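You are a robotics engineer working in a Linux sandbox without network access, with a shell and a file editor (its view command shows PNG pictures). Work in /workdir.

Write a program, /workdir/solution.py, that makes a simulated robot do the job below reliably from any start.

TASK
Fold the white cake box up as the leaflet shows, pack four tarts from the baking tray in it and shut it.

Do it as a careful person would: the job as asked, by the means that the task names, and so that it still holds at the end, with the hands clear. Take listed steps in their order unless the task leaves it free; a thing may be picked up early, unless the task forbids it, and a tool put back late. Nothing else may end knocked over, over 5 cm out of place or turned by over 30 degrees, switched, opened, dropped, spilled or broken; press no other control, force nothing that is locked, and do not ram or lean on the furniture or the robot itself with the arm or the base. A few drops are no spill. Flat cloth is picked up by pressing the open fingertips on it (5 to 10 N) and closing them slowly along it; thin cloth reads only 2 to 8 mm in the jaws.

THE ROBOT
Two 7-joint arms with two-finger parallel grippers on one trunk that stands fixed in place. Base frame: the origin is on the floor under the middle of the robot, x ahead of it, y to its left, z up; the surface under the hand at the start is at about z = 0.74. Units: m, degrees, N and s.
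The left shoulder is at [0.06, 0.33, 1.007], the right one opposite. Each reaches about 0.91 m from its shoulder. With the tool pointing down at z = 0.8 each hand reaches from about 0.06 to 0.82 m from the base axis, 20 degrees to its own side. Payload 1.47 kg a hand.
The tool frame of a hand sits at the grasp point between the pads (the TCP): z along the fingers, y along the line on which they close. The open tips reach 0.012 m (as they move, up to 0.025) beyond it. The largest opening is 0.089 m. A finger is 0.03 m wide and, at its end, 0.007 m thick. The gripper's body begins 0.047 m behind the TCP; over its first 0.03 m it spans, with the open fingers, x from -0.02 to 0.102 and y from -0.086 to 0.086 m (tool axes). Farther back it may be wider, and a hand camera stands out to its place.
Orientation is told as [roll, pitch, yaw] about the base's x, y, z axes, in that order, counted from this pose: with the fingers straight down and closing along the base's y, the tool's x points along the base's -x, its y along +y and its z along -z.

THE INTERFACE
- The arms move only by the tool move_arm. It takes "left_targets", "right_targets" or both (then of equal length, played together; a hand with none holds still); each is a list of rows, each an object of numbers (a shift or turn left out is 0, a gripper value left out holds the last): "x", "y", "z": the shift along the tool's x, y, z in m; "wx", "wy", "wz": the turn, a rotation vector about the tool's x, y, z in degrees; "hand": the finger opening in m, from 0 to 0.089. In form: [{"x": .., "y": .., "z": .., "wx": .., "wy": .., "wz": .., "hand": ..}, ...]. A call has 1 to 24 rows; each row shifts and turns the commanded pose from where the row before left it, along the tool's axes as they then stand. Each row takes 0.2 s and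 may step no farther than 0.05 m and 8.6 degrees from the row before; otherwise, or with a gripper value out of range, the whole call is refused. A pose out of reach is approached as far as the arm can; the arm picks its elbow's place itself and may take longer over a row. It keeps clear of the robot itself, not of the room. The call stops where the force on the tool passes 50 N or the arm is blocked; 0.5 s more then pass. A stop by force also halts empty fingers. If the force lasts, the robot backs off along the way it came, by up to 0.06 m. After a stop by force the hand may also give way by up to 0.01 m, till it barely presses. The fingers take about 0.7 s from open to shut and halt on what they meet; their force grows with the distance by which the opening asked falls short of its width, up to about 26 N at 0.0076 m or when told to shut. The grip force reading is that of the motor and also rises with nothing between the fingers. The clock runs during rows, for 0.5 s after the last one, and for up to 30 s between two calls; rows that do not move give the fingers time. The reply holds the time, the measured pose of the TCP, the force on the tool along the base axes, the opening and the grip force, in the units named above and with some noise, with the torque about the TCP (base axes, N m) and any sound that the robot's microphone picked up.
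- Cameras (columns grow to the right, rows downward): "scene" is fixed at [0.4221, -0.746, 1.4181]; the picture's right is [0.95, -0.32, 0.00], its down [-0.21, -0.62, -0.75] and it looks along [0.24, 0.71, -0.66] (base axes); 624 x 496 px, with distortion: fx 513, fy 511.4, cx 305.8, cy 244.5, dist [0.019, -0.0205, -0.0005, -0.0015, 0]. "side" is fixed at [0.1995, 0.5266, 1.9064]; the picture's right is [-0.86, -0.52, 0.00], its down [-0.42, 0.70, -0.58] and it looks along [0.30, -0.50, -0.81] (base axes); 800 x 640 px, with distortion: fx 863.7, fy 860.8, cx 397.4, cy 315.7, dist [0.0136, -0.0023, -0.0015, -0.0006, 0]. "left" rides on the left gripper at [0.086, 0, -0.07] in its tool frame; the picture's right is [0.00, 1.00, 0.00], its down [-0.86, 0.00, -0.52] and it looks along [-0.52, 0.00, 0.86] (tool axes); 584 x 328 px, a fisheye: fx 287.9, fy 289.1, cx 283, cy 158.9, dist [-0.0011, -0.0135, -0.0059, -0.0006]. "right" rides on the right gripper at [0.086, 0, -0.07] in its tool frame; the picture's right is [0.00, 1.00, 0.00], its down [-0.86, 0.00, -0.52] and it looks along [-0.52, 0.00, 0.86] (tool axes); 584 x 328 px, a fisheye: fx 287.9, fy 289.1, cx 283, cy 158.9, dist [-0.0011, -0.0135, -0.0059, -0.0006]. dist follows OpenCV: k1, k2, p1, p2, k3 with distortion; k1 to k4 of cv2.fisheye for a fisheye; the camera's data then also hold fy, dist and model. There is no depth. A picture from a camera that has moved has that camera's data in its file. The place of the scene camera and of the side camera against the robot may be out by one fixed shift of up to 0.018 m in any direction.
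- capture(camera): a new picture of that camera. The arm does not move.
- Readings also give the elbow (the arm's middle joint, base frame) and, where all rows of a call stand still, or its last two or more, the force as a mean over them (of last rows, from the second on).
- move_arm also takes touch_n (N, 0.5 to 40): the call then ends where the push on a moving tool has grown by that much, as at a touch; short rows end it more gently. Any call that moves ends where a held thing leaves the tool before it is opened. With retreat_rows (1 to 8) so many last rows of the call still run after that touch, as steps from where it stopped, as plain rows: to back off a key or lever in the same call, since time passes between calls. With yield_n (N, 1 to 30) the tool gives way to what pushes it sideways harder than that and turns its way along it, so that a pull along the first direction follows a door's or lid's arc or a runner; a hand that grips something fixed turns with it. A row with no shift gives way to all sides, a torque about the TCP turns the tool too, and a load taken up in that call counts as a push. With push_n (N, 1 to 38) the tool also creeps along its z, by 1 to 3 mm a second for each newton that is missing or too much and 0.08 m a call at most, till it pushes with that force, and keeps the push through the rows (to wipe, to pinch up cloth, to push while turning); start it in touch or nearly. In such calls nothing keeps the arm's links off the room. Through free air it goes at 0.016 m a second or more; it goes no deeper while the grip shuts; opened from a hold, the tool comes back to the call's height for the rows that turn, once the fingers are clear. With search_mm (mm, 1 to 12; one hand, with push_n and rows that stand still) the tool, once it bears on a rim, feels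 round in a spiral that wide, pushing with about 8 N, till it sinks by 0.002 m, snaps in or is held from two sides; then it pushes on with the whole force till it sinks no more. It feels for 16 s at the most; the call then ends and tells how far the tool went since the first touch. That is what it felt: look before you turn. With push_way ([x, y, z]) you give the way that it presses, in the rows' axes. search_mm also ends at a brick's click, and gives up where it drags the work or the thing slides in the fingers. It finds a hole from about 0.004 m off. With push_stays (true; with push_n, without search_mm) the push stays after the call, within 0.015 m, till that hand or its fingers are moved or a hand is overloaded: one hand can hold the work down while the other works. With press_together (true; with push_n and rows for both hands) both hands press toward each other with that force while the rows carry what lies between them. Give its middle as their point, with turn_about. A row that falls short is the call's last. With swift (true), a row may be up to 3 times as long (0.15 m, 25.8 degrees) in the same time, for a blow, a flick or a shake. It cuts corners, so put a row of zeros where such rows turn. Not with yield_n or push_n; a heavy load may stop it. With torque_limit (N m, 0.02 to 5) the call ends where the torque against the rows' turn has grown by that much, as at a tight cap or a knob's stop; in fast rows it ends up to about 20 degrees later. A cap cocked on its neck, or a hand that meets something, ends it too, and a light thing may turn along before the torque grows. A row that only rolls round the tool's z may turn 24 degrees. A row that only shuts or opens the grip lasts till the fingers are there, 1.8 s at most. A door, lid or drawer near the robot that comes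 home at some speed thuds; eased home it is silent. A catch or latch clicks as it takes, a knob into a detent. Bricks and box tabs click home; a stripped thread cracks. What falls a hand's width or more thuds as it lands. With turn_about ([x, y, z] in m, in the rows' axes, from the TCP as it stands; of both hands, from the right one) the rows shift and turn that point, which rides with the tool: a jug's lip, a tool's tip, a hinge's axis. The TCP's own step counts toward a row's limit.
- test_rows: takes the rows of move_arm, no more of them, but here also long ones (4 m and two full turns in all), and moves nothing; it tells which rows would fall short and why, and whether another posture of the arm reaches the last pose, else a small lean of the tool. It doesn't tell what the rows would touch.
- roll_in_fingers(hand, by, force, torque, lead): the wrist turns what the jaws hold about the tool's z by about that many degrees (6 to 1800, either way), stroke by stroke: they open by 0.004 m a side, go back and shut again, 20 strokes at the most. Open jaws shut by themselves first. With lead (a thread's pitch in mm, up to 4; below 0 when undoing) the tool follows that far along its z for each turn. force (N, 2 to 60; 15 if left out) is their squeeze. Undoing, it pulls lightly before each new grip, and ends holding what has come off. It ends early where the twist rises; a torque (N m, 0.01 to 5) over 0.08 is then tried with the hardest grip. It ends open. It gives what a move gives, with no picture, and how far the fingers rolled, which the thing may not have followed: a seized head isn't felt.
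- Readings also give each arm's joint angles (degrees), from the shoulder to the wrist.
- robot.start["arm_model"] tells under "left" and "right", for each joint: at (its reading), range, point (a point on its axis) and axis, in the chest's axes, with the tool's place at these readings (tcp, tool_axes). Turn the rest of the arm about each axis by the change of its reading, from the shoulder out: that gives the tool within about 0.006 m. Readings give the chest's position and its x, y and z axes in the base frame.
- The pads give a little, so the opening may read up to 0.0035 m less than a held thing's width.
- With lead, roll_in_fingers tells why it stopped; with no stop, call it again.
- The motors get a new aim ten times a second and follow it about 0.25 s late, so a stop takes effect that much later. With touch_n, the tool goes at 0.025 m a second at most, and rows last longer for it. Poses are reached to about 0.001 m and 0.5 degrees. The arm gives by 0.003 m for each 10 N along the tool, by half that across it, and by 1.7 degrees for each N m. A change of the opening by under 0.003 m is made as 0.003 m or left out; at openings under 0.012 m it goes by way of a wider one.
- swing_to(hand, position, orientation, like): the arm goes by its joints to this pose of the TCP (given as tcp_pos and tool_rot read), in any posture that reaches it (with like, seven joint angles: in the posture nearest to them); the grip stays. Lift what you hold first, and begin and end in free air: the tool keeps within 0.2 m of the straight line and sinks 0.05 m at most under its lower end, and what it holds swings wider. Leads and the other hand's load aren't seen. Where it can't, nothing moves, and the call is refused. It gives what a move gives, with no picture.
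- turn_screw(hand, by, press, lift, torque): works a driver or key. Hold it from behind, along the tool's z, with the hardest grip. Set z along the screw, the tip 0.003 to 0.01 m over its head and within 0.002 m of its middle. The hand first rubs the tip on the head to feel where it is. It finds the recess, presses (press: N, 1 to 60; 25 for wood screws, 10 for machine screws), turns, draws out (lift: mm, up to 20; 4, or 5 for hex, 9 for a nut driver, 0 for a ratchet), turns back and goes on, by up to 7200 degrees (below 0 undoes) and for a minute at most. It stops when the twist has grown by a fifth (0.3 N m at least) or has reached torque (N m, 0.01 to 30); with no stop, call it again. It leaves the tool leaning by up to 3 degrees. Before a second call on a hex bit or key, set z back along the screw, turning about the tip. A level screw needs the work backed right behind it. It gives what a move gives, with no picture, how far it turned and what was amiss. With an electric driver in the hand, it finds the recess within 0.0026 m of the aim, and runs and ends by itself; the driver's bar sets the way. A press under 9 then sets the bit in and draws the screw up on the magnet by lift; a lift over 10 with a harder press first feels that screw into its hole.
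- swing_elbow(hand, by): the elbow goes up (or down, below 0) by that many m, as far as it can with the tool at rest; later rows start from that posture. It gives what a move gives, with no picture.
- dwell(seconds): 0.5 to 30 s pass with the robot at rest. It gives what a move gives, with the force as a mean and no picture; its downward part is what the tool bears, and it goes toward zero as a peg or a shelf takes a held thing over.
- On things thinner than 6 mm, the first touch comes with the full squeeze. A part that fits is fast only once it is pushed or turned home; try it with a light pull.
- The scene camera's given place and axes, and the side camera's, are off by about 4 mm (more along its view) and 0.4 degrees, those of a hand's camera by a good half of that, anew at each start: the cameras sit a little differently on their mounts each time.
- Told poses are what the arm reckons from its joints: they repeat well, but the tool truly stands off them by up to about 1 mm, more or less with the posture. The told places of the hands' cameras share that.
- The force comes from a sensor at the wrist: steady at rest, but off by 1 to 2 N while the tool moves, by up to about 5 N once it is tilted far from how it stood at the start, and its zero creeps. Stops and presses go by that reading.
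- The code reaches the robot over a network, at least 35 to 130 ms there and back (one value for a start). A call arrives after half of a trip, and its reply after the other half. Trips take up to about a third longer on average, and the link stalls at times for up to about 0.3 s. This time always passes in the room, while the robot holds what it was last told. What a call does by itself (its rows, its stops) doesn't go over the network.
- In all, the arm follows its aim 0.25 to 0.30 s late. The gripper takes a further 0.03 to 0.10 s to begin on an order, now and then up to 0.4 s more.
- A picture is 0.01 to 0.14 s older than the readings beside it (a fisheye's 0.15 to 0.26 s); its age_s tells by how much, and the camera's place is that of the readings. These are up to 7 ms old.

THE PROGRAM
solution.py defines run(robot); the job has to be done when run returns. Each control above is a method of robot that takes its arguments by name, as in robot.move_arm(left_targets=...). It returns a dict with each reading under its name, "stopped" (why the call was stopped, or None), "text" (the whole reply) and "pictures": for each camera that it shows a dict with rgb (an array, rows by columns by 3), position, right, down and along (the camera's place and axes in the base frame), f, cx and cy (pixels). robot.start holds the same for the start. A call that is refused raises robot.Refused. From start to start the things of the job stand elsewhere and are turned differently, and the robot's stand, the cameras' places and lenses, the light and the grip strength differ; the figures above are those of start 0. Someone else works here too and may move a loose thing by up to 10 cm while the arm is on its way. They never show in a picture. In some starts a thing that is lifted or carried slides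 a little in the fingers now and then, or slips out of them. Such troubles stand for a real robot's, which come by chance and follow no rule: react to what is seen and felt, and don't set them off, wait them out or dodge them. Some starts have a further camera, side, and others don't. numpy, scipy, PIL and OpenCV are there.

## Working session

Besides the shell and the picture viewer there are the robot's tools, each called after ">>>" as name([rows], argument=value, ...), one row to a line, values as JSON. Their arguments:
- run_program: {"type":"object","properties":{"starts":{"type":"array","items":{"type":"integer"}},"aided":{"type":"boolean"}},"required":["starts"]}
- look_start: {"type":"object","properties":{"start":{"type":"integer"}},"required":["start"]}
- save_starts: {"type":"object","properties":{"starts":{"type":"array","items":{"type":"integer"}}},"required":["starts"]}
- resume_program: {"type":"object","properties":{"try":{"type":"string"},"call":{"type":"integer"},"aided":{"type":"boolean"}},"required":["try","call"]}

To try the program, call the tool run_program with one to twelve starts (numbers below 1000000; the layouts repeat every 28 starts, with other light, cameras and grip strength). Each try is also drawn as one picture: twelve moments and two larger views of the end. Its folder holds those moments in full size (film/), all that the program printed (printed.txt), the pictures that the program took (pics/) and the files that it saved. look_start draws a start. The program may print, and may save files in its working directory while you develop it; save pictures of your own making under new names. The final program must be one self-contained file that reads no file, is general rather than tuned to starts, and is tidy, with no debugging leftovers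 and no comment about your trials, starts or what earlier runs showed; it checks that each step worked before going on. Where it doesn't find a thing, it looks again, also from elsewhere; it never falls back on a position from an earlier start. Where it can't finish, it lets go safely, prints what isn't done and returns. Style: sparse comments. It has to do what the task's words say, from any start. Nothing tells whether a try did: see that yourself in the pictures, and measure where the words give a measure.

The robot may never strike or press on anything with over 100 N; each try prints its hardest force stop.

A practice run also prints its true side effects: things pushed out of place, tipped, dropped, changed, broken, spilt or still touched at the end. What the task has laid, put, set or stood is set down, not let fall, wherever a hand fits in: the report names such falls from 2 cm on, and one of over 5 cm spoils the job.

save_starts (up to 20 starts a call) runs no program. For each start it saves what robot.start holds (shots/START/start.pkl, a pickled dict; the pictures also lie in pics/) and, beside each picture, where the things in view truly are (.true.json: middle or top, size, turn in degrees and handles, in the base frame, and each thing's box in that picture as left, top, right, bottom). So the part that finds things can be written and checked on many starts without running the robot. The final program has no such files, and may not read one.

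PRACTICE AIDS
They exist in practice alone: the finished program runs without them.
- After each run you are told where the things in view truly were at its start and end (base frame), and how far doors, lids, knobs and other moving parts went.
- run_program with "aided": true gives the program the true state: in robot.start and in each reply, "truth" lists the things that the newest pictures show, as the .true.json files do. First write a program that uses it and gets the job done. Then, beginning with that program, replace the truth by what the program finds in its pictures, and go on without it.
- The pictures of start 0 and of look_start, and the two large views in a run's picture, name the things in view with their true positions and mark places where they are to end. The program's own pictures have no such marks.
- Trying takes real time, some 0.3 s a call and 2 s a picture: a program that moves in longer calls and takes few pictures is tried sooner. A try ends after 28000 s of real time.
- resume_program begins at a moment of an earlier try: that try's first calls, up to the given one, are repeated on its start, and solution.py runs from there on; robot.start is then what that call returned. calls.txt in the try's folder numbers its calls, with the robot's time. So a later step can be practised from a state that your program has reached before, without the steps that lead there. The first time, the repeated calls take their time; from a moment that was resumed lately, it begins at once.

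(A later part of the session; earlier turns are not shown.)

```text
truly, at the start (base frame, m): white cake box middle [0.651, -0.235, 0.745], turned 91.0 degrees; tart middle [0.603, 0.118, 0.76], turned 143.0 degrees; white cake box inside top [0.649, -0.235, 0.746], turned 91.0 degrees; tart middle [0.691, 0.137, 0.76], turned 103.0 degrees; tart middle [0.584, 0.206, 0.76], turned -137.0 degrees; tart middle [0.671, 0.225, 0.76], turned -177.0 degrees; white cake box lid middle [0.44, -0.24, 0.745], turned to 0.0 degrees (shut 90.0, open 0.0); white cake box right lid wing middle [0.435, -0.146, 0.745], turned to 0.0 degrees (shut 90.0, open 0.0); white cake box lid flap middle [0.341, -0.242, 0.745], turned to 0.0 degrees (shut 90.0, open 0.0); white cake box left lid wing middle [0.439, -0.333, 0.745], turned to 0.0 degrees (shut 90.0, open 0.0); white cake box back wall middle [0.543, -0.237, 0.745], turned to -0.0 degrees (shut 90.0, open 0.0); white cake box right back ear middle [0.541, -0.135, 0.745], turned to 0.0 degrees (shut 90.0, open 0.0); white cake box left back ear middle [0.546, -0.34, 0.745], turned to 0.0 degrees (shut 90.0, open 0.0); baking tray middle [0.637, 0.171, 0.747], turned 103.0 degrees; white cake box right side middle [0.648, -0.132, 0.745], turned to 0.0 degrees (shut 90.0, open 0.0); white cake box left side middle [0.653, -0.338, 0.745], turned to 0.0 degrees (shut 90.0, open 0.0)
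truly, at the end (base frame, m): white cake box middle [0.481, -0.184, 0.745], turned 168.0 degrees; tart middle [0.603, 0.118, 0.76], turned 143.0 degrees; white cake box inside top [0.481, -0.185, 0.747], turned 168.0 degrees; tart middle [0.691, 0.137, 0.76], turned 103.0 degrees; tart middle [0.584, 0.206, 0.76], turned -137.0 degrees; tart middle [0.671, 0.225, 0.76], turned -177.0 degrees; white cake box left back ear middle [0.535, -0.281, 0.776], turned to 86.8 degrees (shut 90.0, open 0.0); white cake box inner wall middle [0.504, -0.073, 0.805], turned to 13.0 degrees (shut 90.0, open 0.0); white cake box right back ear middle [0.401, -0.253, 0.773], turned to 87.6 degrees (shut 90.0, open 0.0); white cake box left side middle [0.573, -0.202, 0.763], turned to 57.3 degrees (shut 90.0, open 0.0); white cake box right side middle [0.395, -0.166, 0.766], turned to 71.7 degrees (shut 90.0, open 0.0); white cake box left front ear middle [0.569, -0.109, 0.777], turned to 73.4 degrees (shut 90.0, open 0.0); white cake box wall top middle [0.504, -0.071, 0.781], turned to 35.6 degrees (shut 90.0, open 0.0); white cake box right front ear middle [0.437, -0.082, 0.774], turned to 74.7 degrees (shut 90.0, open 0.0); white cake box back wall middle [0.46, -0.29, 0.745], turned to -0.1 degrees (shut 90.0, open 0.0); white cake box front wall middle [0.501, -0.085, 0.761], turned to 48.8 degrees (shut 90.0, open 0.0)
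truly, parts that move: white cake box lid turns from 90 (shut) to 0 (open) degrees: 0 at the start, 0 to 0.1 on the way, 0.1 at the end; white cake box right lid wing turns from 90 (shut) to 0 (open) degrees: 0 at the start, 0 to 0 on the way, 0 at the end; white cake box lid flap turns from 90 (shut) to 0 (open) degrees: 0 at the start, 0 to 0 on the way, 0 at the end; white cake box left lid wing turns from 90 (shut) to 0 (open) degrees: 0 at the start, 0 to 0 on the way, 0 at the end; white cake box back wall turns from 90 (shut) to 0 (open) degrees: -0 at the start, -2 to 2.7 on the way, -0.1 at the end; white cake box right back ear turns from 90 (shut) to 0 (open) degrees: 0 at the start, -5.1 to 169.3 on the way, 87.6 at the end; white cake box left back ear turns from 90 (shut) to 0 (open) degrees: 0 at the start, -0.2 to 170 on the way, 86.8 at the end; white cake box right side turns from 90 (shut) to 0 (open) degrees: 0 at the start, 0 to 137 on the way, 71.7 at the end
Trouble with "roll the front wall over and lock it": the box is not to be seen.
Trouble with "roll the front wall over and lock it": the box is not to be seen.
Trouble with "roll the front wall over and lock it": the box is not to be seen.
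Trouble with "roll the front wall over and lock it": the box is not to be seen.
Not done: roll the front wall over and lock it; fold up the back wall; fold the wings and the flap; crease the wings; pack four tarts; shut the lid.

start 4033: the program ran to its end; ended at 699 s after 420 calls; force stops 0; side effects: none; picture: runs/063_start4033/film.png
truly, at the start (base frame, m): white cake box middle [0.605, -0.146, 0.74], turned -170.0 degrees; tart middle [0.59, 0.113, 0.755], turned 62.0 degrees; white cake box inside top [0.606, -0.148, 0.741], turned -170.0 degrees; tart middle [0.633, 0.193, 0.755], turned 142.0 degrees; tart middle [0.511, 0.156, 0.755], turned 102.0 degrees; tart middle [0.554, 0.235, 0.755], turned -178.0 degrees; baking tray middle [0.572, 0.174, 0.742], turned 62.0 degrees; white cake box right side middle [0.504, -0.164, 0.74], turned to 0.0 degrees (shut 90.0, open 0.0); white cake box right front ear middle [0.485, -0.055, 0.74], turned to -0.0 degrees (shut 90.0, open 0.0); white cake box inner wall middle [0.578, 0.009, 0.74], turned to 0.0 degrees (shut 90.0, open 0.0); white cake box right back ear middle [0.523, -0.27, 0.74], turned to 0.0 degrees (shut 90.0, open 0.0); yellow napkin middle [0.626, 0.46, 0.754], its own corners [[0.509, 0.504, 0.743], [0.546, 0.417, 0.739], [0.683, 0.364, 0.741], [0.657, 0.518, 0.743]], 33% lying open; white cake box wall top middle [0.582, -0.015, 0.74], turned to -0.0 degrees (shut 90.0, open 0.0); white cake box front wall middle [0.586, -0.039, 0.74], turned to -0.0 degrees (shut 90.0, open 0.0); white cake box back wall middle [0.624, -0.253, 0.74], turned to -0.0 degrees (shut 90.0, open 0.0); white cake box left front ear middle [0.687, -0.019, 0.74], turned to -0.0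 degrees (shut 90.0, open 0.0)
truly, at the end (base frame, m): white cake box middle [0.456, -0.104, 0.74], turned -180.0 degrees; tart middle [0.425, -0.14, 0.754], turned 101.0 degrees; white cake box inside top [0.456, -0.106, 0.741], turned -180.0 degrees; tart middle [0.491, -0.139, 0.754], turned 63.0 degrees; tart middle [0.421, -0.074, 0.754], turned -178.0 degrees; tart middle [0.49, -0.072, 0.754], turned 143.0 degrees; white cake box wall top middle [0.455, -0.021, 0.783], turned to 88.0 degrees (shut 90.0, open 0.0); white cake box lid middle [0.456, -0.111, 0.783], turned to 92.9 degrees (shut 90.0, open 0.0); white cake box lid flap middle [0.456, -0.029, 0.766], turned to 86.4 degrees (shut 90.0, open 0.0); white cake box back wall middle [0.457, -0.192, 0.761], turned to 87.0 degrees (shut 90.0, open 0.0); white cake box front wall middle [0.455, -0.017, 0.761], turned to 89.3 degrees (shut 90.0, open 0.0); white cake box inner wall middle [0.456, -0.024, 0.762], turned to 91.2 degrees (shut 90.0, open 0.0); white cake box right back ear middle [0.399, -0.188, 0.762], turned to 89.3 degrees (shut 90.0, open 0.0); white cake box left back ear middle [0.514, -0.187, 0.762], turned to 89.3 degrees (shut 90.0, open 0.0); white cake box right front ear middle [0.401, -0.021, 0.762], turned to 89.5 degrees (shut 90.0, open 0.0); white cake box left front ear middle [0.51, -0.02, 0.762], turned to 89.5 degrees (shut 90.0, open 0.0)
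truly, parts that move: white cake box right side turns from 90 (shut) to 0 (open) degrees: 0 at the start, 0 to 136.7 on the way, 89 at the end; white cake box right front ear turns from 90 (shut) to 0 (open) degrees: -0 at the start, -4.5 to 143.9 on the way, 89.5 at the end; white cake box inner wall turns from 90 (shut) to 0 (open) degrees: 0 at the start, 0 to 108.7 on the way, 91.2 at the end; white cake box right back ear turns from 90 (shut) to 0 (open) degrees: 0 at the start, -4.5 to 171.7 on the way, 89.3 at the end; white cake box wall top turns from 90 (shut) to 0 (open) degrees: -0 at the start, -0 to 98.5 on the way, 88 at the end; white cake box front wall turns from 90 (shut) to 0 (open) degrees: -0 at the start, -0 to 90.6 on the way, 89.3 at the end; white cake box back wall turns from 90 (shut) to 0 (open) degrees: -0 at the start, -2.1 to 90.6 on the way, 87 at the end; white cake box left front ear turns from 90 (shut) to 0 (open) degrees: -0 at the start, -1.2 to 145.1 on the way, 89.5 at the end
The box is folded, holds four tarts and is shut.

start 4034: the program ran to its end; ended at 678 s after 419 calls; force stops 0; side effects: none; picture: runs/063_start4034/film.png
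truly, at the start (base frame, m): white cake box middle [0.663, -0.231, 0.751], turned -172.0 degrees; tart middle [0.633, 0.087, 0.766], turned 152.0 degrees; white cake box inside top [0.663, -0.233, 0.752], turned -172.0 degrees; tart middle [0.684, 0.204, 0.766], turned -168.0 degrees; tart middle [0.717, 0.12, 0.766], turned 112.0 degrees; tart middle [0.6, 0.171, 0.766], turned -128.0 degrees; baking tray middle [0.658, 0.146, 0.753], turned 112.0 degrees; white cake box right side middle [0.561, -0.246, 0.751], turned to 0.0 degrees (shut 90.0, open 0.0); white cake box right front ear middle [0.545, -0.137, 0.751], turned to -0.0 degrees (shut 90.0, open 0.0); yellow napkin middle [0.673, 0.409, 0.765], its own corners [[0.556, 0.452, 0.754], [0.594, 0.365, 0.75], [0.732, 0.314, 0.752], [0.704, 0.467, 0.754]], 33% lying open; white cake box right back ear middle [0.577, -0.352, 0.751], turned to 0.0 degrees (shut 90.0, open 0.0); white cake box front wall middle [0.647, -0.124, 0.751], turned to -0.0 degrees (shut 90.0, open 0.0); white cake box wall top middle [0.643, -0.099, 0.751], turned to -0.0 degrees (shut 90.0, open 0.0); white cake box inner wall middle [0.64, -0.075, 0.751], turned to 0.0 degrees (shut 90.0, open 0.0); white cake box back wall middle [0.679, -0.338, 0.751], turned to -0.0 degrees (shut 90.0, open 0.0); white cake box right lid wing middle [0.602, -0.456, 0.751], turned to 0.0 degrees (shut 90.0, open 0.0)
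truly, at the end (base frame, m): white cake box middle [0.456, -0.105, 0.751], turned 180.0 degrees; tart middle [0.423, -0.14, 0.765], turned 150.0 degrees; white cake box inside top [0.456, -0.107, 0.752], turned 180.0 degrees; tart middle [0.489, -0.14, 0.765], turned -129.0 degrees; tart middle [0.426, -0.074, 0.765], turned 112.0 degrees; tart middle [0.488, -0.073, 0.765], turned -168.0 degrees; white cake box wall top middle [0.456, -0.021, 0.794], turned to 90.6 degrees (shut 90.0, open 0.0); white cake box lid middle [0.456, -0.112, 0.794], turned to 93.1 degrees (shut 90.0, open 0.0); white cake box lid flap middle [0.456, -0.03, 0.776], turned to 86.3 degrees (shut 90.0, open 0.0); white cake box front wall middle [0.456, -0.018, 0.773], turned to 89.3 degrees (shut 90.0, open 0.0); white cake box back wall middle [0.456, -0.193, 0.773], turned to 87.1 degrees (shut 90.0, open 0.0); white cake box inner wall middle [0.456, -0.025, 0.773], turned to 88.4 degrees (shut 90.0, open 0.0); white cake box right front ear middle [0.402, -0.021, 0.773], turned to 89.5 degrees (shut 90.0, open 0.0); white cake box left front ear middle [0.511, -0.022, 0.773], turned to 89.5 degrees (shut 90.0, open 0.0); white cake box right back ear middle [0.398, -0.188, 0.773], turned to 89.3 degrees (shut 90.0, open 0.0); white cake box left back ear middle [0.513, -0.189, 0.773], turned to 89.3 degrees (shut 90.0, open 0.0)
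truly, parts that move: white cake box right side turns from 90 (shut) to 0 (open) degrees: 0 at the start, 0 to 137.1 on the way, 89.4 at the end; white cake box right front ear turns from 90 (shut) to 0 (open) degrees: -0 at the start, -5.3 to 146.1 on the way, 89.5 at the end; white cake box right back ear turns from 90 (shut) to 0 (open) degrees: 0 at the start, -5.3 to 170 on the way, 89.3 at the end; white cake box front wall turns from 90 (shut) to 0 (open) degrees: -0 at the start, -0 to 90.6 on the way, 89.3 at the end; white cake box wall top turns from 90 (shut) to 0 (open) degrees: -0 at the start, -0 to 99 on the way, 90.6 at the end; white cake box inner wall turns from 90 (shut) to 0 (open) degrees: 0 at the start, 0 to 108.4 on the way, 88.4 at the end; white cake box back wall turns from 90 (shut) to 0 (open) degrees: -0 at the start, -2.1 to 90.6 on the way, 87.1 at the end; white cake box right lid wing turns from 90 (shut) to 0 (open) degrees: 0 at the start, 0 to 172 on the way, 91.8 at the end
The box is folded, holds four tarts and is shut.

start 4035: the program ran to its end; ended at 658 s after 410 calls; force stops 0; side effects: none; picture: runs/063_start4035/film.png
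truly, at the start (base frame, m): white cake box middle [0.623, -0.069, 0.751], turned -179.0 degrees; tart middle [0.56, 0.241, 0.766], turned -6.0 degrees; white cake box inside top [0.623, -0.07, 0.752], turned -179.0 degrees; tart middle [0.658, 0.322, 0.766], turned 114.0 degrees; tart middle [0.569, 0.331, 0.766], turned 34.0 degrees; tart middle [0.649, 0.232, 0.766], turned 74.0 degrees; white cake box right side middle [0.52, -0.071, 0.751], turned to 0.0 degrees (shut 90.0, open 0.0); white cake box right front ear middle [0.518, 0.04, 0.751], turned to -0.0 degrees (shut 90.0, open 0.0); white cake box right back ear middle [0.522, -0.178, 0.751], turned to 0.0 degrees (shut 90.0, open 0.0); white cake box front wall middle [0.621, 0.04, 0.751], turned to -0.0 degrees (shut 90.0, open 0.0); white cake box wall top middle [0.621, 0.065, 0.751], turned to -0.0 degrees (shut 90.0, open 0.0); baking tray middle [0.609, 0.281, 0.753], turned -6.0 degrees; white cake box inner wall middle [0.62, 0.089, 0.751], turned to 0.0 degrees (shut 90.0, open 0.0); white cake box back wall middle [0.625, -0.177, 0.751], turned to -0.0 degrees (shut 90.0, open 0.0); white cake box right lid wing middle [0.534, -0.284, 0.751], turned to 0.0 degrees (shut 90.0, open 0.0); white cake box left side middle [0.726, -0.067, 0.751], turned to 0.0 degrees (shut 90.0, open 0.0)
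truly, at the end (base frame, m): white cake box middle [0.457, -0.105, 0.751], turned 180.0 degrees; tart middle [0.424, -0.14, 0.765], turned -6.0 degrees; white cake box inside top [0.457, -0.106, 0.752], turned 180.0 degrees; tart middle [0.49, -0.139, 0.765], turned 73.0 degrees; tart middle [0.426, -0.072, 0.765], turned 34.0 degrees; tart middle [0.49, -0.074, 0.765], turned 115.0 degrees; white cake box wall top middle [0.457, -0.021, 0.794], turned to 88.6 degrees (shut 90.0, open 0.0); white cake box lid middle [0.457, -0.112, 0.794], turned to 93.0 degrees (shut 90.0, open 0.0); white cake box lid flap middle [0.457, -0.03, 0.776], turned to 86.4 degrees (shut 90.0, open 0.0); white cake box front wall middle [0.457, -0.018, 0.772], turned to 89.3 degrees (shut 90.0, open 0.0); white cake box back wall middle [0.457, -0.192, 0.772], turned to 87.1 degrees (shut 90.0, open 0.0); white cake box inner wall middle [0.457, -0.025, 0.773], turned to 90.5 degrees (shut 90.0, open 0.0); white cake box left front ear middle [0.511, -0.021, 0.773], turned to 89.5 degrees (shut 90.0, open 0.0); white cake box right front ear middle [0.402, -0.021, 0.773], turned to 89.5 degrees (shut 90.0, open 0.0); white cake box right back ear middle [0.399, -0.188, 0.772], turned to 89.3 degrees (shut 90.0, open 0.0); white cake box left back ear middle [0.514, -0.188, 0.772], turned to 89.3 degrees (shut 90.0, open 0.0)
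truly, parts that move: white cake box right side turns from 90 (shut) to 0 (open) degrees: 0 at the start, 0 to 137.4 on the way, 89 at the end; white cake box right front ear turns from 90 (shut) to 0 (open) degrees: -0 at the start, -5.8 to 147.3 on the way, 89.5 at the end; white cake box right back ear turns from 90 (shut) to 0 (open) degrees: 0 at the start, -5.8 to 169.4 on the way, 89.3 at the end; white cake box front wall turns from 90 (shut) to 0 (open) degrees: -0 at the start, -0 to 90.6 on the way, 89.3 at the end; white cake box wall top turns from 90 (shut) to 0 (open) degrees: -0 at the start, -0 to 98.8 on the way, 88.6 at the end; white cake box inner wall turns from 90 (shut) to 0 (open) degrees: 0 at the start, 0 to 108.3 on the way, 90.5 at the end; white cake box back wall turns from 90 (shut) to 0 (open) degrees: -0 at the start, -2 to 90.6 on the way, 87.1 at the end; white cake box right lid wing turns from 90 (shut) to 0 (open) degrees: 0 at the start, 0 to 172 on the way, 91.4 at the end
The box is folded, holds four tarts and is shut.
```

```bash
cd /workdir && ls && wc -l src/*.py && cat src/f_fold.py
```

```text
L
M
O
__pycache__
cam.py
e.py
final_059.py
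final_062.py
gap.py
lay.py
lay2.py
lib0.py
mk
mock.py
old_job.py
pics
runs
shots
solution.py
src
src_040
src_057
src_059
src_062
src_063
start0
t1.out
t1.py
t2.py
t3.py
t4.py
truth.py
tt.py
v
vt.py
  119 src/a_head.py
  136 src/b_arms.py
   83 src/c_model.py
  247 src/d_sight.py
   94 src/dev.py
  226 src/e_job.py
  339 src/f_fold.py
  229 src/g_pack.py
   42 src/h_run.py
 1515 total
class Folder(Bench):
    """The folds of the leaflet."""

    def check_folds(self, names, angle, least, most=105):
        """Makes sure that folds which should spring back to this angle have taken."""
        folded = dict.fromkeys(names, angle)
        self.sight.expect(folded)
        self.locate(dict.fromkeys(names, (0, most)))
        if min(self.sight.state[name] for name in names) < least:
            raise Failure('the fold did not take')
        self.sight.expect(folded)

    def lift_edge(self, crease):
        """Lifts a flat side by pressing a pad against its edge; crease's x points at the edge."""
        arms, width, force = self.arms, 80.0, 13
        # The lean keeps the idle finger off the card; a push away from the robot takes some of it out.
        axes = crease.attitude(90 - crease.yaw + self.box.yaw, 4.5 - crease.axes[0, 0])
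        above = Pose(crease.world([WALL + 6 - width / 2, 0, 10]), axes, width)
        arms.fly({RIGHT: [above.shifted(UP * (arms.aim[RIGHT].tip[2] - above.tip[2])), above]}, 25)
        arms.touch(RIGHT, -15 * UP)
        note('table', self)
        low = arms.aim[RIGHT].tip[2]
        arms.push(RIGHT, force, -crease.axes[:, 0], -0.7 * UP, still=7)
        note('edge', self)
        angle = 0.0
        for _ in range(10):
            sweep = 10 if angle < 5 else min(16, 48 - angle)
            middle = angle + sweep / 2
            along = crease.axes @ [-sin(middle), 0, cos(middle)] * np.radians(sweep) * WALL
            inward = crease.axes @ [-cos(middle), 0, -sin(middle)]
            if not arms.push(RIGHT, force, inward, along, carrying=True):
                arms.push(RIGHT, force, inward, still=5)
            angle = np.degrees(np.arcsin(np.clip((arms.aim[RIGHT].tip[2] - low) / WALL, 0, 1)))
            if -arms.force(RIGHT) @ inward < 0.3 * force or angle > 45:
                break
        note('lift', self)

    def fold_side(self, side):
        arms, name = self.arms, ('side', side)

        def crease():
            return self.box.at(side * HALF_X, 22, 90 - 90 * side)

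        def pose(out, z):
            return Pose(crease().world([out, 0, z]), self.box.attitude(90, 10, 90 - 90 * side))

        self.place_blank(3)
        self.approach(lambda: {LEFT: self.holder(LEFT, -45 * side, 0), RIGHT: pose(20, CLEAR)},
                      loose={name: (0, 90)} if name in self.sight.slack else None)
        self.hold_down(LEFT, 32, 4 * crease().axes[:, 0])
        self.sight.track()
        if self.sight.state[name] < 14:
            self.lift_edge(crease())
            arms.fly({RIGHT: [arms.aim[RIGHT].shifted(crease().axes @ [30, 0, 0])]}, 8)
            arms.fly({RIGHT: [arms.aim[RIGHT].shifted(35 * UP), pose(50, CLEAR)]}, 25)
            self.sight.expect({name: 22})
            if self.sight.track({name: (0, 45)}) and self.sight.state[name] < 8:
                raise Failure('the edge slipped off the finger')
        arms.fly({RIGHT: [pose(60, 50), pose(58, 3)]}, 20)
        arms.move({RIGHT: [pose(*p) for p in ((50, 3), (40, 18), (25, 26), (-5, 26), (-19, 25))]}, 6)
        arms.push(RIGHT, 8, -UP, still=5)
        note('over', self)
        arms.fly({RIGHT: [pose(0, 34), pose(25, 40), pose(45, CLEAR)]}, 12)
        self.rise(LEFT)
        self.check_folds([name], 71, 58)

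    def fold_ears(self, end):
        arms = self.arms
        folder, holder = (LEFT, RIGHT) if end < 0 else (RIGHT, LEFT)
        names = [('front ear' if end < 0 else 'back ear', side) for side in SIDES]
        sweep = [(4, 38, 14), (27, 28, 12), (35, 5, 9)]
        sweep += [(28, -18, 7)] if end < 0 else [(30, -25, 7), (17, -38, 7)]

        def pose(side, inward, outward, z):
            return Pose(self.box.world([side * (HALF_X - inward), end * (EAR_Y + outward), z]),
                        self.box.attitude(OUTWARD[folder]))

        self.place_blank(3)
        self.approach(lambda: {holder: self.holder(holder, 0, -50 * end), folder: pose(1, -34, 38, CLEAR)})
        self.hold_down(holder, 15)
        for side in SIDES:
            arms.fly({folder: [pose(side, -34, 38, CLEAR), pose(side, -34, 38, 14)]}, 30)
            arms.move({folder: [pose(side, *p) for p in sweep]}, 8)
            note('ear', self)
            arms.fly({folder: [pose(side, *p) for p in (*sweep[:1:-1], (36, 38, 20), (36, 38, CLEAR))]}, 15)
        self.rise(holder)
        self.check_folds(names, 82 + 7 * end, 35, 96)

    def front_finger(self, out, z, lean=0.0, width=0.0):
        """The left hand at the front crease, told by the inner tip of its outer finger."""
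        middle = [0, -HALF_Y - out + width / 2 * cos(lean), z + width / 2 * sin(lean)]
        return Pose(self.box.world(middle), self.box.attitude(180, lean, -90), width)

    def crease_front(self):
        """Tips the blank onto its front wall, which then stands clear of the table."""
        arms = self.arms

        def grip(z):
            return Pose(self.box.world([HALF_X + z * sin(17), -45, z]), self.box.attitude(90, 17, 0), 36)

        self.place_blank(3)
        self.stand(left=self.parked(LEFT))
        self.approach(lambda: {RIGHT: grip(110)})
        held = self.pinch(RIGHT, grip(16), CARD)
        arc = held.arc(self.box.world([0, -HALF_Y, 0]), self.box.axes[:, 0], 42)
        tipped = arms.move({RIGHT: arc}, carrying=True)
        note('tipped', self)
        if not (tipped and arms.move({RIGHT: arc[::-1] + [held]}, carrying=True)):
            raise Failure('the blank slipped out of the fingers')
        arms.move({RIGHT: [grip(16)]})
        arms.fly({RIGHT: [grip(CLEAR)]}, 25)
        self.stand(left=self.front_finger(110, CLEAR, 0, 80), right=self.holder(RIGHT, 0, 35))
        self.check_folds(['front'], 17, 5, 45)

    def raise_front(self):
        arms, finger = self.arms, self.front_finger
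        if self.sight.state['front'] < 5:
            self.crease_front()
        self.place_blank(3)
        self.approach(lambda: {LEFT: finger(110, CLEAR, 0, 80), RIGHT: self.holder(RIGHT, 0, 35)})
        self.hold_down(RIGHT, 20)
        arms.fly({LEFT: [finger(110, 50, 12, 80), finger(101, 6, 26, 80)]}, 12)
        note('rest', self)
        path = ((87, 6), (83, 22), (77, 42), (62, 57), (45, 63), (25, 62), (10, 59), (-1, 56))
        arms.move({LEFT: [finger(out, z, 30, 80) for out, z in path]}, 5)
        note('up', self)
        arms.fly({LEFT: [finger(75, 60, 30, 80), finger(85, 100, 20, 80)]}, 12)
        self.rise(RIGHT)
        self.check_folds(['front'], 44, 30, 75)

    def square_sides(self):
        """Stands the sides upright by pressing their back ears down, which also pins the box."""

        def pose(x, z, roll):
            return Pose(self.box.world([x, 88, z]), self.box.attitude(90, roll, 0), WIDE)

        self.arms.fly({RIGHT: [pose(8, CLEAR, 9), pose(8, 62, 9)]})
        self.arms.move({RIGHT: [pose(*p) for p in ((8, 48, 9), (-5, 47, 9), (-5, 41, 0), (0, 41, 0))]}, 4)
        self.arms.push(RIGHT, 8, -UP, still=4, push_stays=True)
        note('pin', self)
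        self.sight.expect({('side', side): 90 for side in SIDES})

    def roll_front(self):
        """Rolls the front wall over the ears."""
        arms, finger = self.arms, self.front_finger
        self.square_sides()
        self.sight.track()
        arms.fly({LEFT: [finger(104, 80, 20), finger(98, 42, 20)]}, 25)
        path = ((84, 46, 20), (62, 64, 20), (35, 79, 15), (8, 85, 5), (-12, 78), (-26, 63), (-40, 46),
                (-40, 30), (-31, 18))
        arms.move({LEFT: [finger(*p) for p in path]}, 6)
        note('roll', self)
        arms.move({LEFT: [finger(-42, 20), finger(-54, 50, 5)]}, 6)
        arms.fly({LEFT: [finger(-50, 115, 10), finger(70, 105, 25, 66)]}, 25)
        note('off', self)
        self.sight.expect(SPRUNG_FRONT, 12)
        self.sight.track()

    def wall_jaws(self, *place):
        """The left hand astride the front wall, so far along it that the right hand has room, too."""
        return self.front_finger(*place).shifted(-35 * self.box.axes[:, 0])

    def squeeze_front(self):
        arms, jaws = self.arms, self.wall_jaws
        arms.fly({LEFT: [jaws(75, 70, 42, 66), jaws(42, 29, 42, 66)]}, 25)
        path = ((15, 34, 42, 66), (1.4, 36, 42, 66), (1.4, 36, 42, 38), (1.4, 36, 20, 37), (1.4, 33, 0, 37),
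                (1.4, 19, 0, 32))
        for p in path:
            arms.move({LEFT: [jaws(*p)]}, 5, still=1)
            note('pinch', self)
        # Sides that lean inward would catch under the wall's top and keep the tabs out of their slots.
        self.rise(RIGHT)
        note('freed', self)
        for p in ((3, 9, -5, 25), (3, 11, -5, 20)):
            arms.move({LEFT: [jaws(*p)]}, 5, still=1)
            note('pinch', self)
        for _ in range(3):
            for p in ((1.4, 12, 0, 16), (1.4, 13, 5, 12), (1.4, 13, 8, 8)):
                arms.move({LEFT: [jaws(*p)]}, 5, still=1)
                note('pinch', self)
            arms.move({LEFT: [jaws(-4, 13)]}, still=4)
            note('shut', self)
            thickness = arms.opening(LEFT)
            if thickness < 12:
                break
            arms.move({LEFT: [jaws(3, 13, 0, thickness + 6), jaws(3, 9, -5, thickness + 6)]}, 5, still=1)
            note('again', self)
        if not 7 < thickness < 14:
            raise Failure('the front wall did not roll over')

    def sink_tabs(self):
        """Bears on the squeezed wall with the other hand, so that its tabs sink in as the squeeze ends."""
        arms = self.arms
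        path = [self.over_box(110, CLEAR, 90)]
        path += [Pose(self.box.world(tip), self.box.attitude(90, lean, 20))
                 for tip, lean in (((55, 10, 85), 12), ((72, -60, 80), 27), ((66, -EAR_Y, 62), 29))]
        arms.fly({RIGHT: path[1:]}, 25)
        arms.touch(RIGHT, -16 * UP)
        arms.push(RIGHT, 16, -UP, arms.relief(RIGHT, 16), still=3, push_stays=True)
        note('bear', self)
        arms.move({LEFT: [self.wall_jaws(11, 13, 0, 30)]}, still=3)
        note('opened', self)
        self.sight.expect(LOCKED_FRONT, 1)
        self.sight.expect({(name, side): 89 for name in ('side', 'front ear') for side in SIDES}, 1)
        self.rise(LEFT)
        arms.fly({RIGHT: path[::-1]}, 25)

    def lock_front(self):
        arms, finger = self.arms, self.front_finger
        self.approach(lambda: {LEFT: finger(100, 105, 20), RIGHT: self.over_box(88, CLEAR, 90).opened(WIDE)},
                      loose={'front': (20, 92)})
        if 'top' in self.sight.slack:
            self.sight.track({'front': (20, 92), 'top': (0, 90), 'inner': (0, 96)},
                             guesses=[SPRUNG_FRONT, LOCKED_FRONT])
        if self.sight.state['front'] < 80:
            arms.clicks = 0
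            self.roll_front()
            self.squeeze_front()
            self.sink_tabs()
        for force in (30, 33, 36):
            self.stand(left=finger(-3, CLEAR))
            self.check_folds(['front'], 89, 80, 92)
            arms.fly({LEFT: [finger(-3, CLEAR), finger(-3, 52)]}, 20)
            arms.touch(LEFT, -12 * UP)
            arms.push(LEFT, force, -UP, arms.relief(LEFT, force), 1, still=6)
            note('press', self)
            self.rise(LEFT)
            if arms.clicks >= 2:
                break
            arms.fly({LEFT: [finger(11, CLEAR, 0, 30)]})
            self.check_folds(['front'], 89, 80, 92)
            self.pinch(LEFT, finger(11, 8, 0, 30), 10)
            arms.move({LEFT: [finger(11, 8, 0, 30)]}, still=1)
        self.rise(*HANDS, height=110)
        self.check_folds(['front'], 89, 84, 92)
        note('locked', self, arms.clicks)
        if arms.clicks < 2:
            raise Failure('the tabs did not click home')
        self.sight.expect({'front': 89.5}, 0.5)

    def fold_back(self):
        """Takes the tray by its front wall, slides it to the packing place and tips it onto its back wall."""
        arms = self.arms

        def grip(frame, z=14):
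            return Pose(frame.world([0, -EAR_Y, z]), frame.attitude(180))

        self.stand(left=self.parked(LEFT))
        self.approach(lambda: {RIGHT: grip(self.box, 110).opened(40)}, 110)
        self.pinch(RIGHT, grip(self.box).opened(40), 10)
        start, goal = self.box, self.free_place(458, -112, (0, 0, 0), 210)
        if not arms.move({RIGHT: [grip(start).toward(grip(goal), 0.5), grip(goal)]}, 15, carrying=True):
            raise Failure('the box slipped out of the fingers')
        self.sight.state.update(x=goal.origin[0], y=goal.origin[1], yaw=goal.yaw)
        self.sight.expect({'back': 28})
        arc = grip(goal).arc(goal.world([0, HALF_Y, 0]), goal.axes[:, 0], -90)
        if not arms.move({RIGHT: arc + arc[::-1] + [grip(goal)]}, carrying=True):
            raise Failure('the box slipped out of the fingers')
        arms.move({RIGHT: [grip(goal).opened(40)]})
        self.stand(150, right=Pose(goal.world([-60, 130, 200]), goal.attitude(180)))
        self.check_folds(['back'], 28, 18, 60)

    @property
    def lid_slope(self):
        return self.sight.state['back'] + self.sight.state['lid']

    def on_lid(self, x, along):
        """A point on the open lid, measured from the back crease."""
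        return self.lid_point(x, along - WALL, 0, self.sight.state['back'], self.sight.state['lid'])

    def lid_point(self, x, along, depth, back, lid):
        """A point measured from the lid's hinge, with back wall and lid folded by these angles."""
        slope = back + lid
        y = HALF_Y + WALL * cos(back) + along * cos(slope) - depth * sin(slope)
        z = CARD / 2 + WALL * sin(back) + along * sin(slope) + depth * cos(slope)
        return self.box.world([x, y, z])

    def bend(self, grip, pivot, axis, angle, back):
        """Pinches a panel of the lid and turns it about its crease."""
        arms = self.arms
        arms.fly({RIGHT: [grip.shifted(-back * grip.axes[:, 2])]})
        arc = self.pinch(RIGHT, grip, CARD).arc(pivot, axis, angle)
        arms.move({RIGHT: arc})
        note('bent', self)
        arms.move({RIGHT: [arc[-5], arc[-9], arc[-9].opened(26)]})
        arms.fly({RIGHT: [arms.aim[RIGHT].shifted(-back * arms.aim[RIGHT].axes[:, 2])]})

    def fold_lid_edges(self):
        state = self.sight.state
        self.approach(lambda: {LEFT: self.holder(LEFT, 0, -35),
                               RIGHT: Pose(self.box.world([-60, 200, 220]), self.box.attitude(180))},
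                      loose={'back': (9, 60)})
        self.hold_down(LEFT, 20)
        self.sight.track()
        axes = self.box.attitude(180, 90 - self.lid_slope, 90)
        self.arms.fly({RIGHT: [Pose(self.on_lid(0, 290) + 60 * UP, axes, 60)]})
        for side in SIDES:
            if state['wing', side] < 25:
                self.bend(Pose(self.on_lid(side * (WING_X + 24), 168), axes, 60),
                          self.on_lid(side * WING_X, 168), axes[:, 2], side * 100, 100)
                self.sight.expect({('wing', side): 49})
        if state['flap'] < 25:
            self.bend(Pose(self.on_lid(0, 216), axes, 70), self.on_lid(0, 206), self.box.axes[:, 0], 105, 55)
            self.sight.expect({'flap': 52})
        self.rise(LEFT)
        self.stand(200, right=self.over_box(250, 200, 90))
        self.check_folds(['flap', *WINGS], 50, 25, 75)

    def crease_wings(self):
        """Presses the wings flat on the lid, so that they spring back no farther than upright."""
        arms = self.arms

        def holder(y, z):
            return Pose(self.box.world([0, y, z]), self.box.attitude(180, 20, -90))

        def pose(side, out, z):
            axes = turn(self.box.axes[:, 0], -15) @ self.box.attitude(90, 10, 90 - 90 * side)
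            return Pose(self.box.world([side * (WING_X + out), 252, z + 4]), axes)

        self.approach(lambda: {LEFT: holder(150, 125), RIGHT: pose(1, 55, 190)}, 125, {'back': (0, 60)})
        _, y, z = self.box.local(self.on_lid(0, 103))
        arms.fly({LEFT: [holder(y - 8, z + 20)]}, 20)
        arms.move({LEFT: [holder(y, z + 4), holder(188, z / 2 + 8), holder(190, 13)]}, 8)
        self.hold_down(LEFT, 24)
        for side in SIDES:
            arms.fly({RIGHT: [pose(side, 50, 75), pose(side, 45, 15)]}, 25)
            arms.move({RIGHT: [pose(side, *p) for p in ((25, 16), (5, 20), (-10, 21), (-23, 16))]}, 6)
            note('wing', self)
            arms.push(RIGHT, 11, -UP, still=10)
            note('over', self)
            arms.fly({RIGHT: [pose(side, -15, 34), pose(side, 0, 75)]}, 12)
        arms.fly({RIGHT: [pose(-1, 55, 75), pose(-1, 55, 200)]})
        arms.move({LEFT: [holder(188, z / 2 + 20), holder(y, z + 20), holder(y - 15, z + 45)]}, 6)
        self.stand(150, left=self.over_box(0, 170, 180))
        self.sight.expect(dict.fromkeys(WINGS, 91))
        self.locate({'back': (0, 60)})
        self.check_folds(WINGS, 91, 76)
        self.sight.expect(dict.fromkeys(WINGS, 91), 1)
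        note('creased', self)
```

```bash
cd /workdir && cat src/e_job.py
```

```text
OUTWARD = {LEFT: -90.0, RIGHT: 90.0}
CLEAR = 78.0
BLANK_MIDDLE = np.array([0.0, 62.0, 0.0])
OVERSHOOT = 1.15
SPRUNG_FRONT = {'front': 48, 'top': 42, 'inner': 30}
LOCKED_FRONT = {'front': 89.5, 'top': 86, 'inner': 93}
GATE = -HALF_Y - 70
SLOTS = ((33, 35, 0), (-33, 35, 0), (33, -31, 0), (-33, -31, 0))


class Bench:
    """What all steps share: looking, standing by, holding down and moving the card about."""

    def __init__(self, robot):
        self.arms = Arms(robot)
        self.sight = Sight(self.arms)
        self.tarts = []
        self.empty_places = []

    @property
    def box(self):
        state = self.sight.state
        return Frame([state['x'], state['y'], state['z']], state['yaw'])

    @property
    def table(self):
        return self.sight.state['z']

    def rise(self, *hands, height=CLEAR):
        lifts = {hand: self.table + height - self.arms.aim[hand].tip[2] for hand in hands}
        paths = {hand: [self.arms.aim[hand].shifted(lift * UP)] for hand, lift in lifts.items() if lift > 3}
        if paths:
            self.arms.fly(paths, 25)

    def stand(self, height=CLEAR, **goals):
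        if any(map(self.arms.pinches, goals)):
            raise Failure('the card is caught in the fingers')
        self.rise(*goals, height=height)
        self.arms.travel(goals)

    def parked(self, hand):
        y = 230 if hand == LEFT else -500
        return Pose([400, y, self.table + 260], attitude(0))

    def over_box(self, y, height, camera):
        return Pose(self.box.world([0, y, height]), self.box.attitude(camera))

    def go_home(self):
        """Lifts the hands high over the work and brings the arms into a good posture."""
        arms = self.arms
        for hand in HANDS:
            arms.move({hand: [arms.aim[hand].shifted(UP * max(0, self.table + 260 - arms.aim[hand].tip[2]))]})
        homes = {RIGHT: (480, -220, self.table + 290), LEFT: (480, 180, self.table + 290)}
        for hand in [hand for hand in homes if not arms.unwind(hand, homes[hand])]:
            arms.unwind(hand, homes[hand])

    def let_go(self):
        """Sets down whatever the fingers hold and takes the hands off the work."""
        arms = self.arms
        for hand in HANDS:
            if arms.pinches(hand):
                arms.touch(hand, UP * min(0, self.table + 14 - arms.aim[hand].tip[2]))
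            pose = arms.aim[hand] = arms.measured(hand, arms.opening(hand))
            arms.unsure.add(hand)
            if pose.width > 1.5:
                pose = pose.opened(min(WIDE, pose.width + 20))
                arms.move({hand: [pose]}, still=2)
            back = np.clip(self.table + 170 - pose.tip[2], 0, 90)
            arms.move({hand: [pose.shifted(-back * pose.axes[:, 2])]}, 15)
        self.go_home()

    def locate(self, loose=None):
        """Finds the card from where the hands are, else from higher up and other sides."""
        if self.sight.track(loose, 130):
            return
        for x, camera in ((480, 180), (520, 0)):
            self.stand(230, left=Pose([x, 90, self.table + 270], attitude(camera)),
                       right=Pose([x, -280, self.table + 270], attitude(camera)))
            if self.sight.track(loose, 300, range(0, 360, 4)):
                return
        raise Failure('the box is not to be seen')

    def approach(self, stations, height=CLEAR, loose=None):
        """Brings the hands to poses that depend on the box, and follows it if it was moved."""
        for _ in range(4):
            before = self.box
            self.stand(height, **stations())
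            self.locate(loose)
            if distance(before.origin, self.box.origin) > 35 or abs(wrap(before.yaw - self.box.yaw)) > 10:
                raise Failure('the box has moved')
            if distance(before.origin, self.box.origin) < 8:
                return

    def holder(self, hand, x, y, z=CLEAR):
        return Pose(self.box.world([x, y, z]), self.box.attitude(OUTWARD[hand], 20, OUTWARD[hand]))

    def hold_down(self, hand, force, against=(0, 0, 0)):
        """Presses the card under the hand on the table and takes the arm's side load off it."""
        arms = self.arms
        aim = arms.aim[hand]
        arms.fly({hand: [aim.shifted(UP * (self.table + 13 - aim.tip[2]))]}, step=20)
        arms.touch(hand, -15 * UP)
        arms.push(hand, force, -UP, arms.relief(hand, force), still=3, push_stays=True)
        side = (arms.force(hand) + against) * FLAT
        if np.linalg.norm(side) > 3:
            arms.push(hand, force, -UP, 0.5 * side, still=1, push_stays=True)
        note('hold', self)

    def pinch(self, hand, pose, thickness):
        """Shuts the fingers at a pose and makes sure that they hold card of this thickness."""
        self.arms.fly({hand: [pose]}, 20)
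        self.arms.move({hand: [pose.opened(0)]}, still=2)
        note('grip', self)
        if not 0.5 * thickness < self.arms.opening(hand) < thickness + 4:
            raise Failure('the fingers missed the card')
        return pose.opened(0)

    def see_tarts(self):
        return find_tarts(self.sight.views([LEFT])[0], self.sight.state, TART_RIM)

    def survey_tarts(self, wanted):
        """Looks for the tarts outside the box, from further places while some are missing."""
        self.tarts = []
        for x, y, camera in ((560, 180, 180), (620, 330, 200), (620, 40, 200), (480, 120, 0)):
            self.stand(left=Pose([x, y, self.table + 220], attitude(camera), 68))
            for tart in self.see_tarts():
                if not (self.in_box(tart) or near(tart, self.tarts, 35) or near(tart, self.empty_places, 15)):
                    self.tarts.append(tart)
            if len(self.tarts) >= wanted:
                break

    def in_box(self, point):
        return max(abs(self.box.local(point)[:2])) < HALF_X

    def free_place(self, x, y, middle, room):
        """A place for the box, its front to the left, with its middle that far from the tarts."""
        place = Frame([x, y, self.table], 180)
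        while near(place.world(middle), self.tarts, room) and place.origin[1] > y - 90:
            place = place.at(0, 5)
        return place

    def look_around(self):
        self.arms.move({hand: [self.arms.aim[hand].opened(0)] for hand in HANDS})
        self.go_home()
        self.sight.slack = {'z': 8.0, **Sight.MOUNTS}
        if not self.sight.track(span=300, turns=range(0, 360, 4)):
            self.locate()
        self.survey_tarts(4)

    def drag_spots(self, goal):
        """Two small panels that lie flat and stay side by side before the robot on the way to goal."""
        middles = [points.mean(axis=0) for points in np.split(card_shape(self.sight.state)[0], PANEL_ENDS[:-1])]
        parents = [parent for parent, _, _ in PANELS.values()]
        flat = [self.box.local(middle) * FLAT for name, middle in zip(PANELS, middles)
                if name not in parents and middle[2] < self.table + 8]

        def merit(pair):
            x, y, _ = np.array([frame.world(pair) for frame in (self.box, goal)]).T
            reach = max(distance((x[i], y[i]), SHOULDER[hand]).max() for i, hand in enumerate(HANDS))
            slipped = [spot + 0.3 * (spot - goal.local(self.box.world(spot))) for spot in pair]
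            return (min(y[0] - y[1]) - 20 * max(0, reach - 715) - 4 * max(0, 400 - x.min())
                    + 110 * sum(map(on_blank, slipped)))

        if min((spot[1] for spot in flat), default=1) > 0:
            flat += [BLANK_MIDDLE * -1, BLANK_MIDDLE * 4]
        return dict(zip(HANDS, max(permutations(flat, 2), key=merit)))

    def slide_blank(self, goal):
        """One stroke toward the goal with fingertips pressed on the card; two hands also turn it."""
        arms, start = self.arms, self.box
        middle = start.world(BLANK_MIDDLE)
        shift = (goal.world(BLANK_MIDDLE) - middle) * FLAT
        far = np.linalg.norm(shift) > 60
        spin = 0.0 if far else np.clip(wrap(goal.yaw - start.yaw), -40, 40)
        if any(near(point, self.tarts, 130) for point in np.linspace(middle, middle + shift, 10)):
            raise Failure('the baking tray lies in the way of the blank')

        def stage(part):
            return Frame(middle + part * shift, start.yaw + part * spin).at(*-BLANK_MIDDLE[:2])

        def pose(hand, height):
            axes = attitude(-OUTWARD[hand], 15, -OUTWARD[hand])
            return Pose(start.world(spots[hand]) + height * UP - 15 * axes[:, 0], axes)

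        spots = {RIGHT: BLANK_MIDDLE} if far else self.drag_spots(stage(OVERSHOOT))
        if far:
            self.stand(left=self.parked(LEFT))
        self.stand(**{hand: pose(hand, CLEAR) for hand in spots})
        self.locate()
        if distance(start.origin, self.box.origin) > 9:
            return
        arms.fly({hand: [pose(hand, 16)] for hand in spots}, 20)
        for hand in spots:
            if not arms.touch(hand, -30 * UP):
                raise Failure('the table is not where it looks to be')
        corners = [arms.aim[hand].tip + 15 * arms.aim[hand].axes[:, 0] for hand in spots]
        self.sight.expect({'z': np.mean(corners, axis=0)[2] - CARD}, 0.2)
        note('touch', self, round(self.table, 1))
        arms.move({hand: [arms.aim[hand].shifted(arms.relief(hand, 9))] for hand in spots}, still=4, way=-UP, push_n=9)
        parts = np.linspace(0, OVERSHOOT, 2 + int(abs(spin) / 10))[1:]
        arms.move({hand: [arms.aim[hand].shifted(stage(part).world(spot) - start.world(spot)) for part in parts]
                   for hand, spot in spots.items()}, 8, way=-UP, push_n=9)
        note('slid', self, shift.round(), round(spin))
        self.rise(*spots, height=130)
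        self.sight.state.update(x=stage(1).origin[0], y=stage(1).origin[1], yaw=stage(1).yaw)
        self.locate()

    def place_blank(self, leeway=1.0):
        """Slides the card to where both hands reach all of it."""
        for _ in range(14):
            goal = self.free_place(492, -180, BLANK_MIDDLE, 345)
            if distance(goal.origin, self.box.origin) < 12 * leeway and abs(wrap(goal.yaw - self.box.yaw)) < 3 * leeway:
                return
            self.slide_blank(goal)
        raise Failure('the blank does not slide')

    def calibrate(self):
        self.place_blank()
        views = []
        for height, left, right in ((150, (-70, 180), (190, 180)), (110, (-90, -90), (150, 90))):
            self.stand(left=self.over_box(left[0], height, left[1]),
                       right=self.over_box(right[0], height, right[1]))
            views += self.sight.views()
        if not self.sight.calibrate(views):
            raise Failure('the views of the blank disagree')
        self.sight.slack = {}
```

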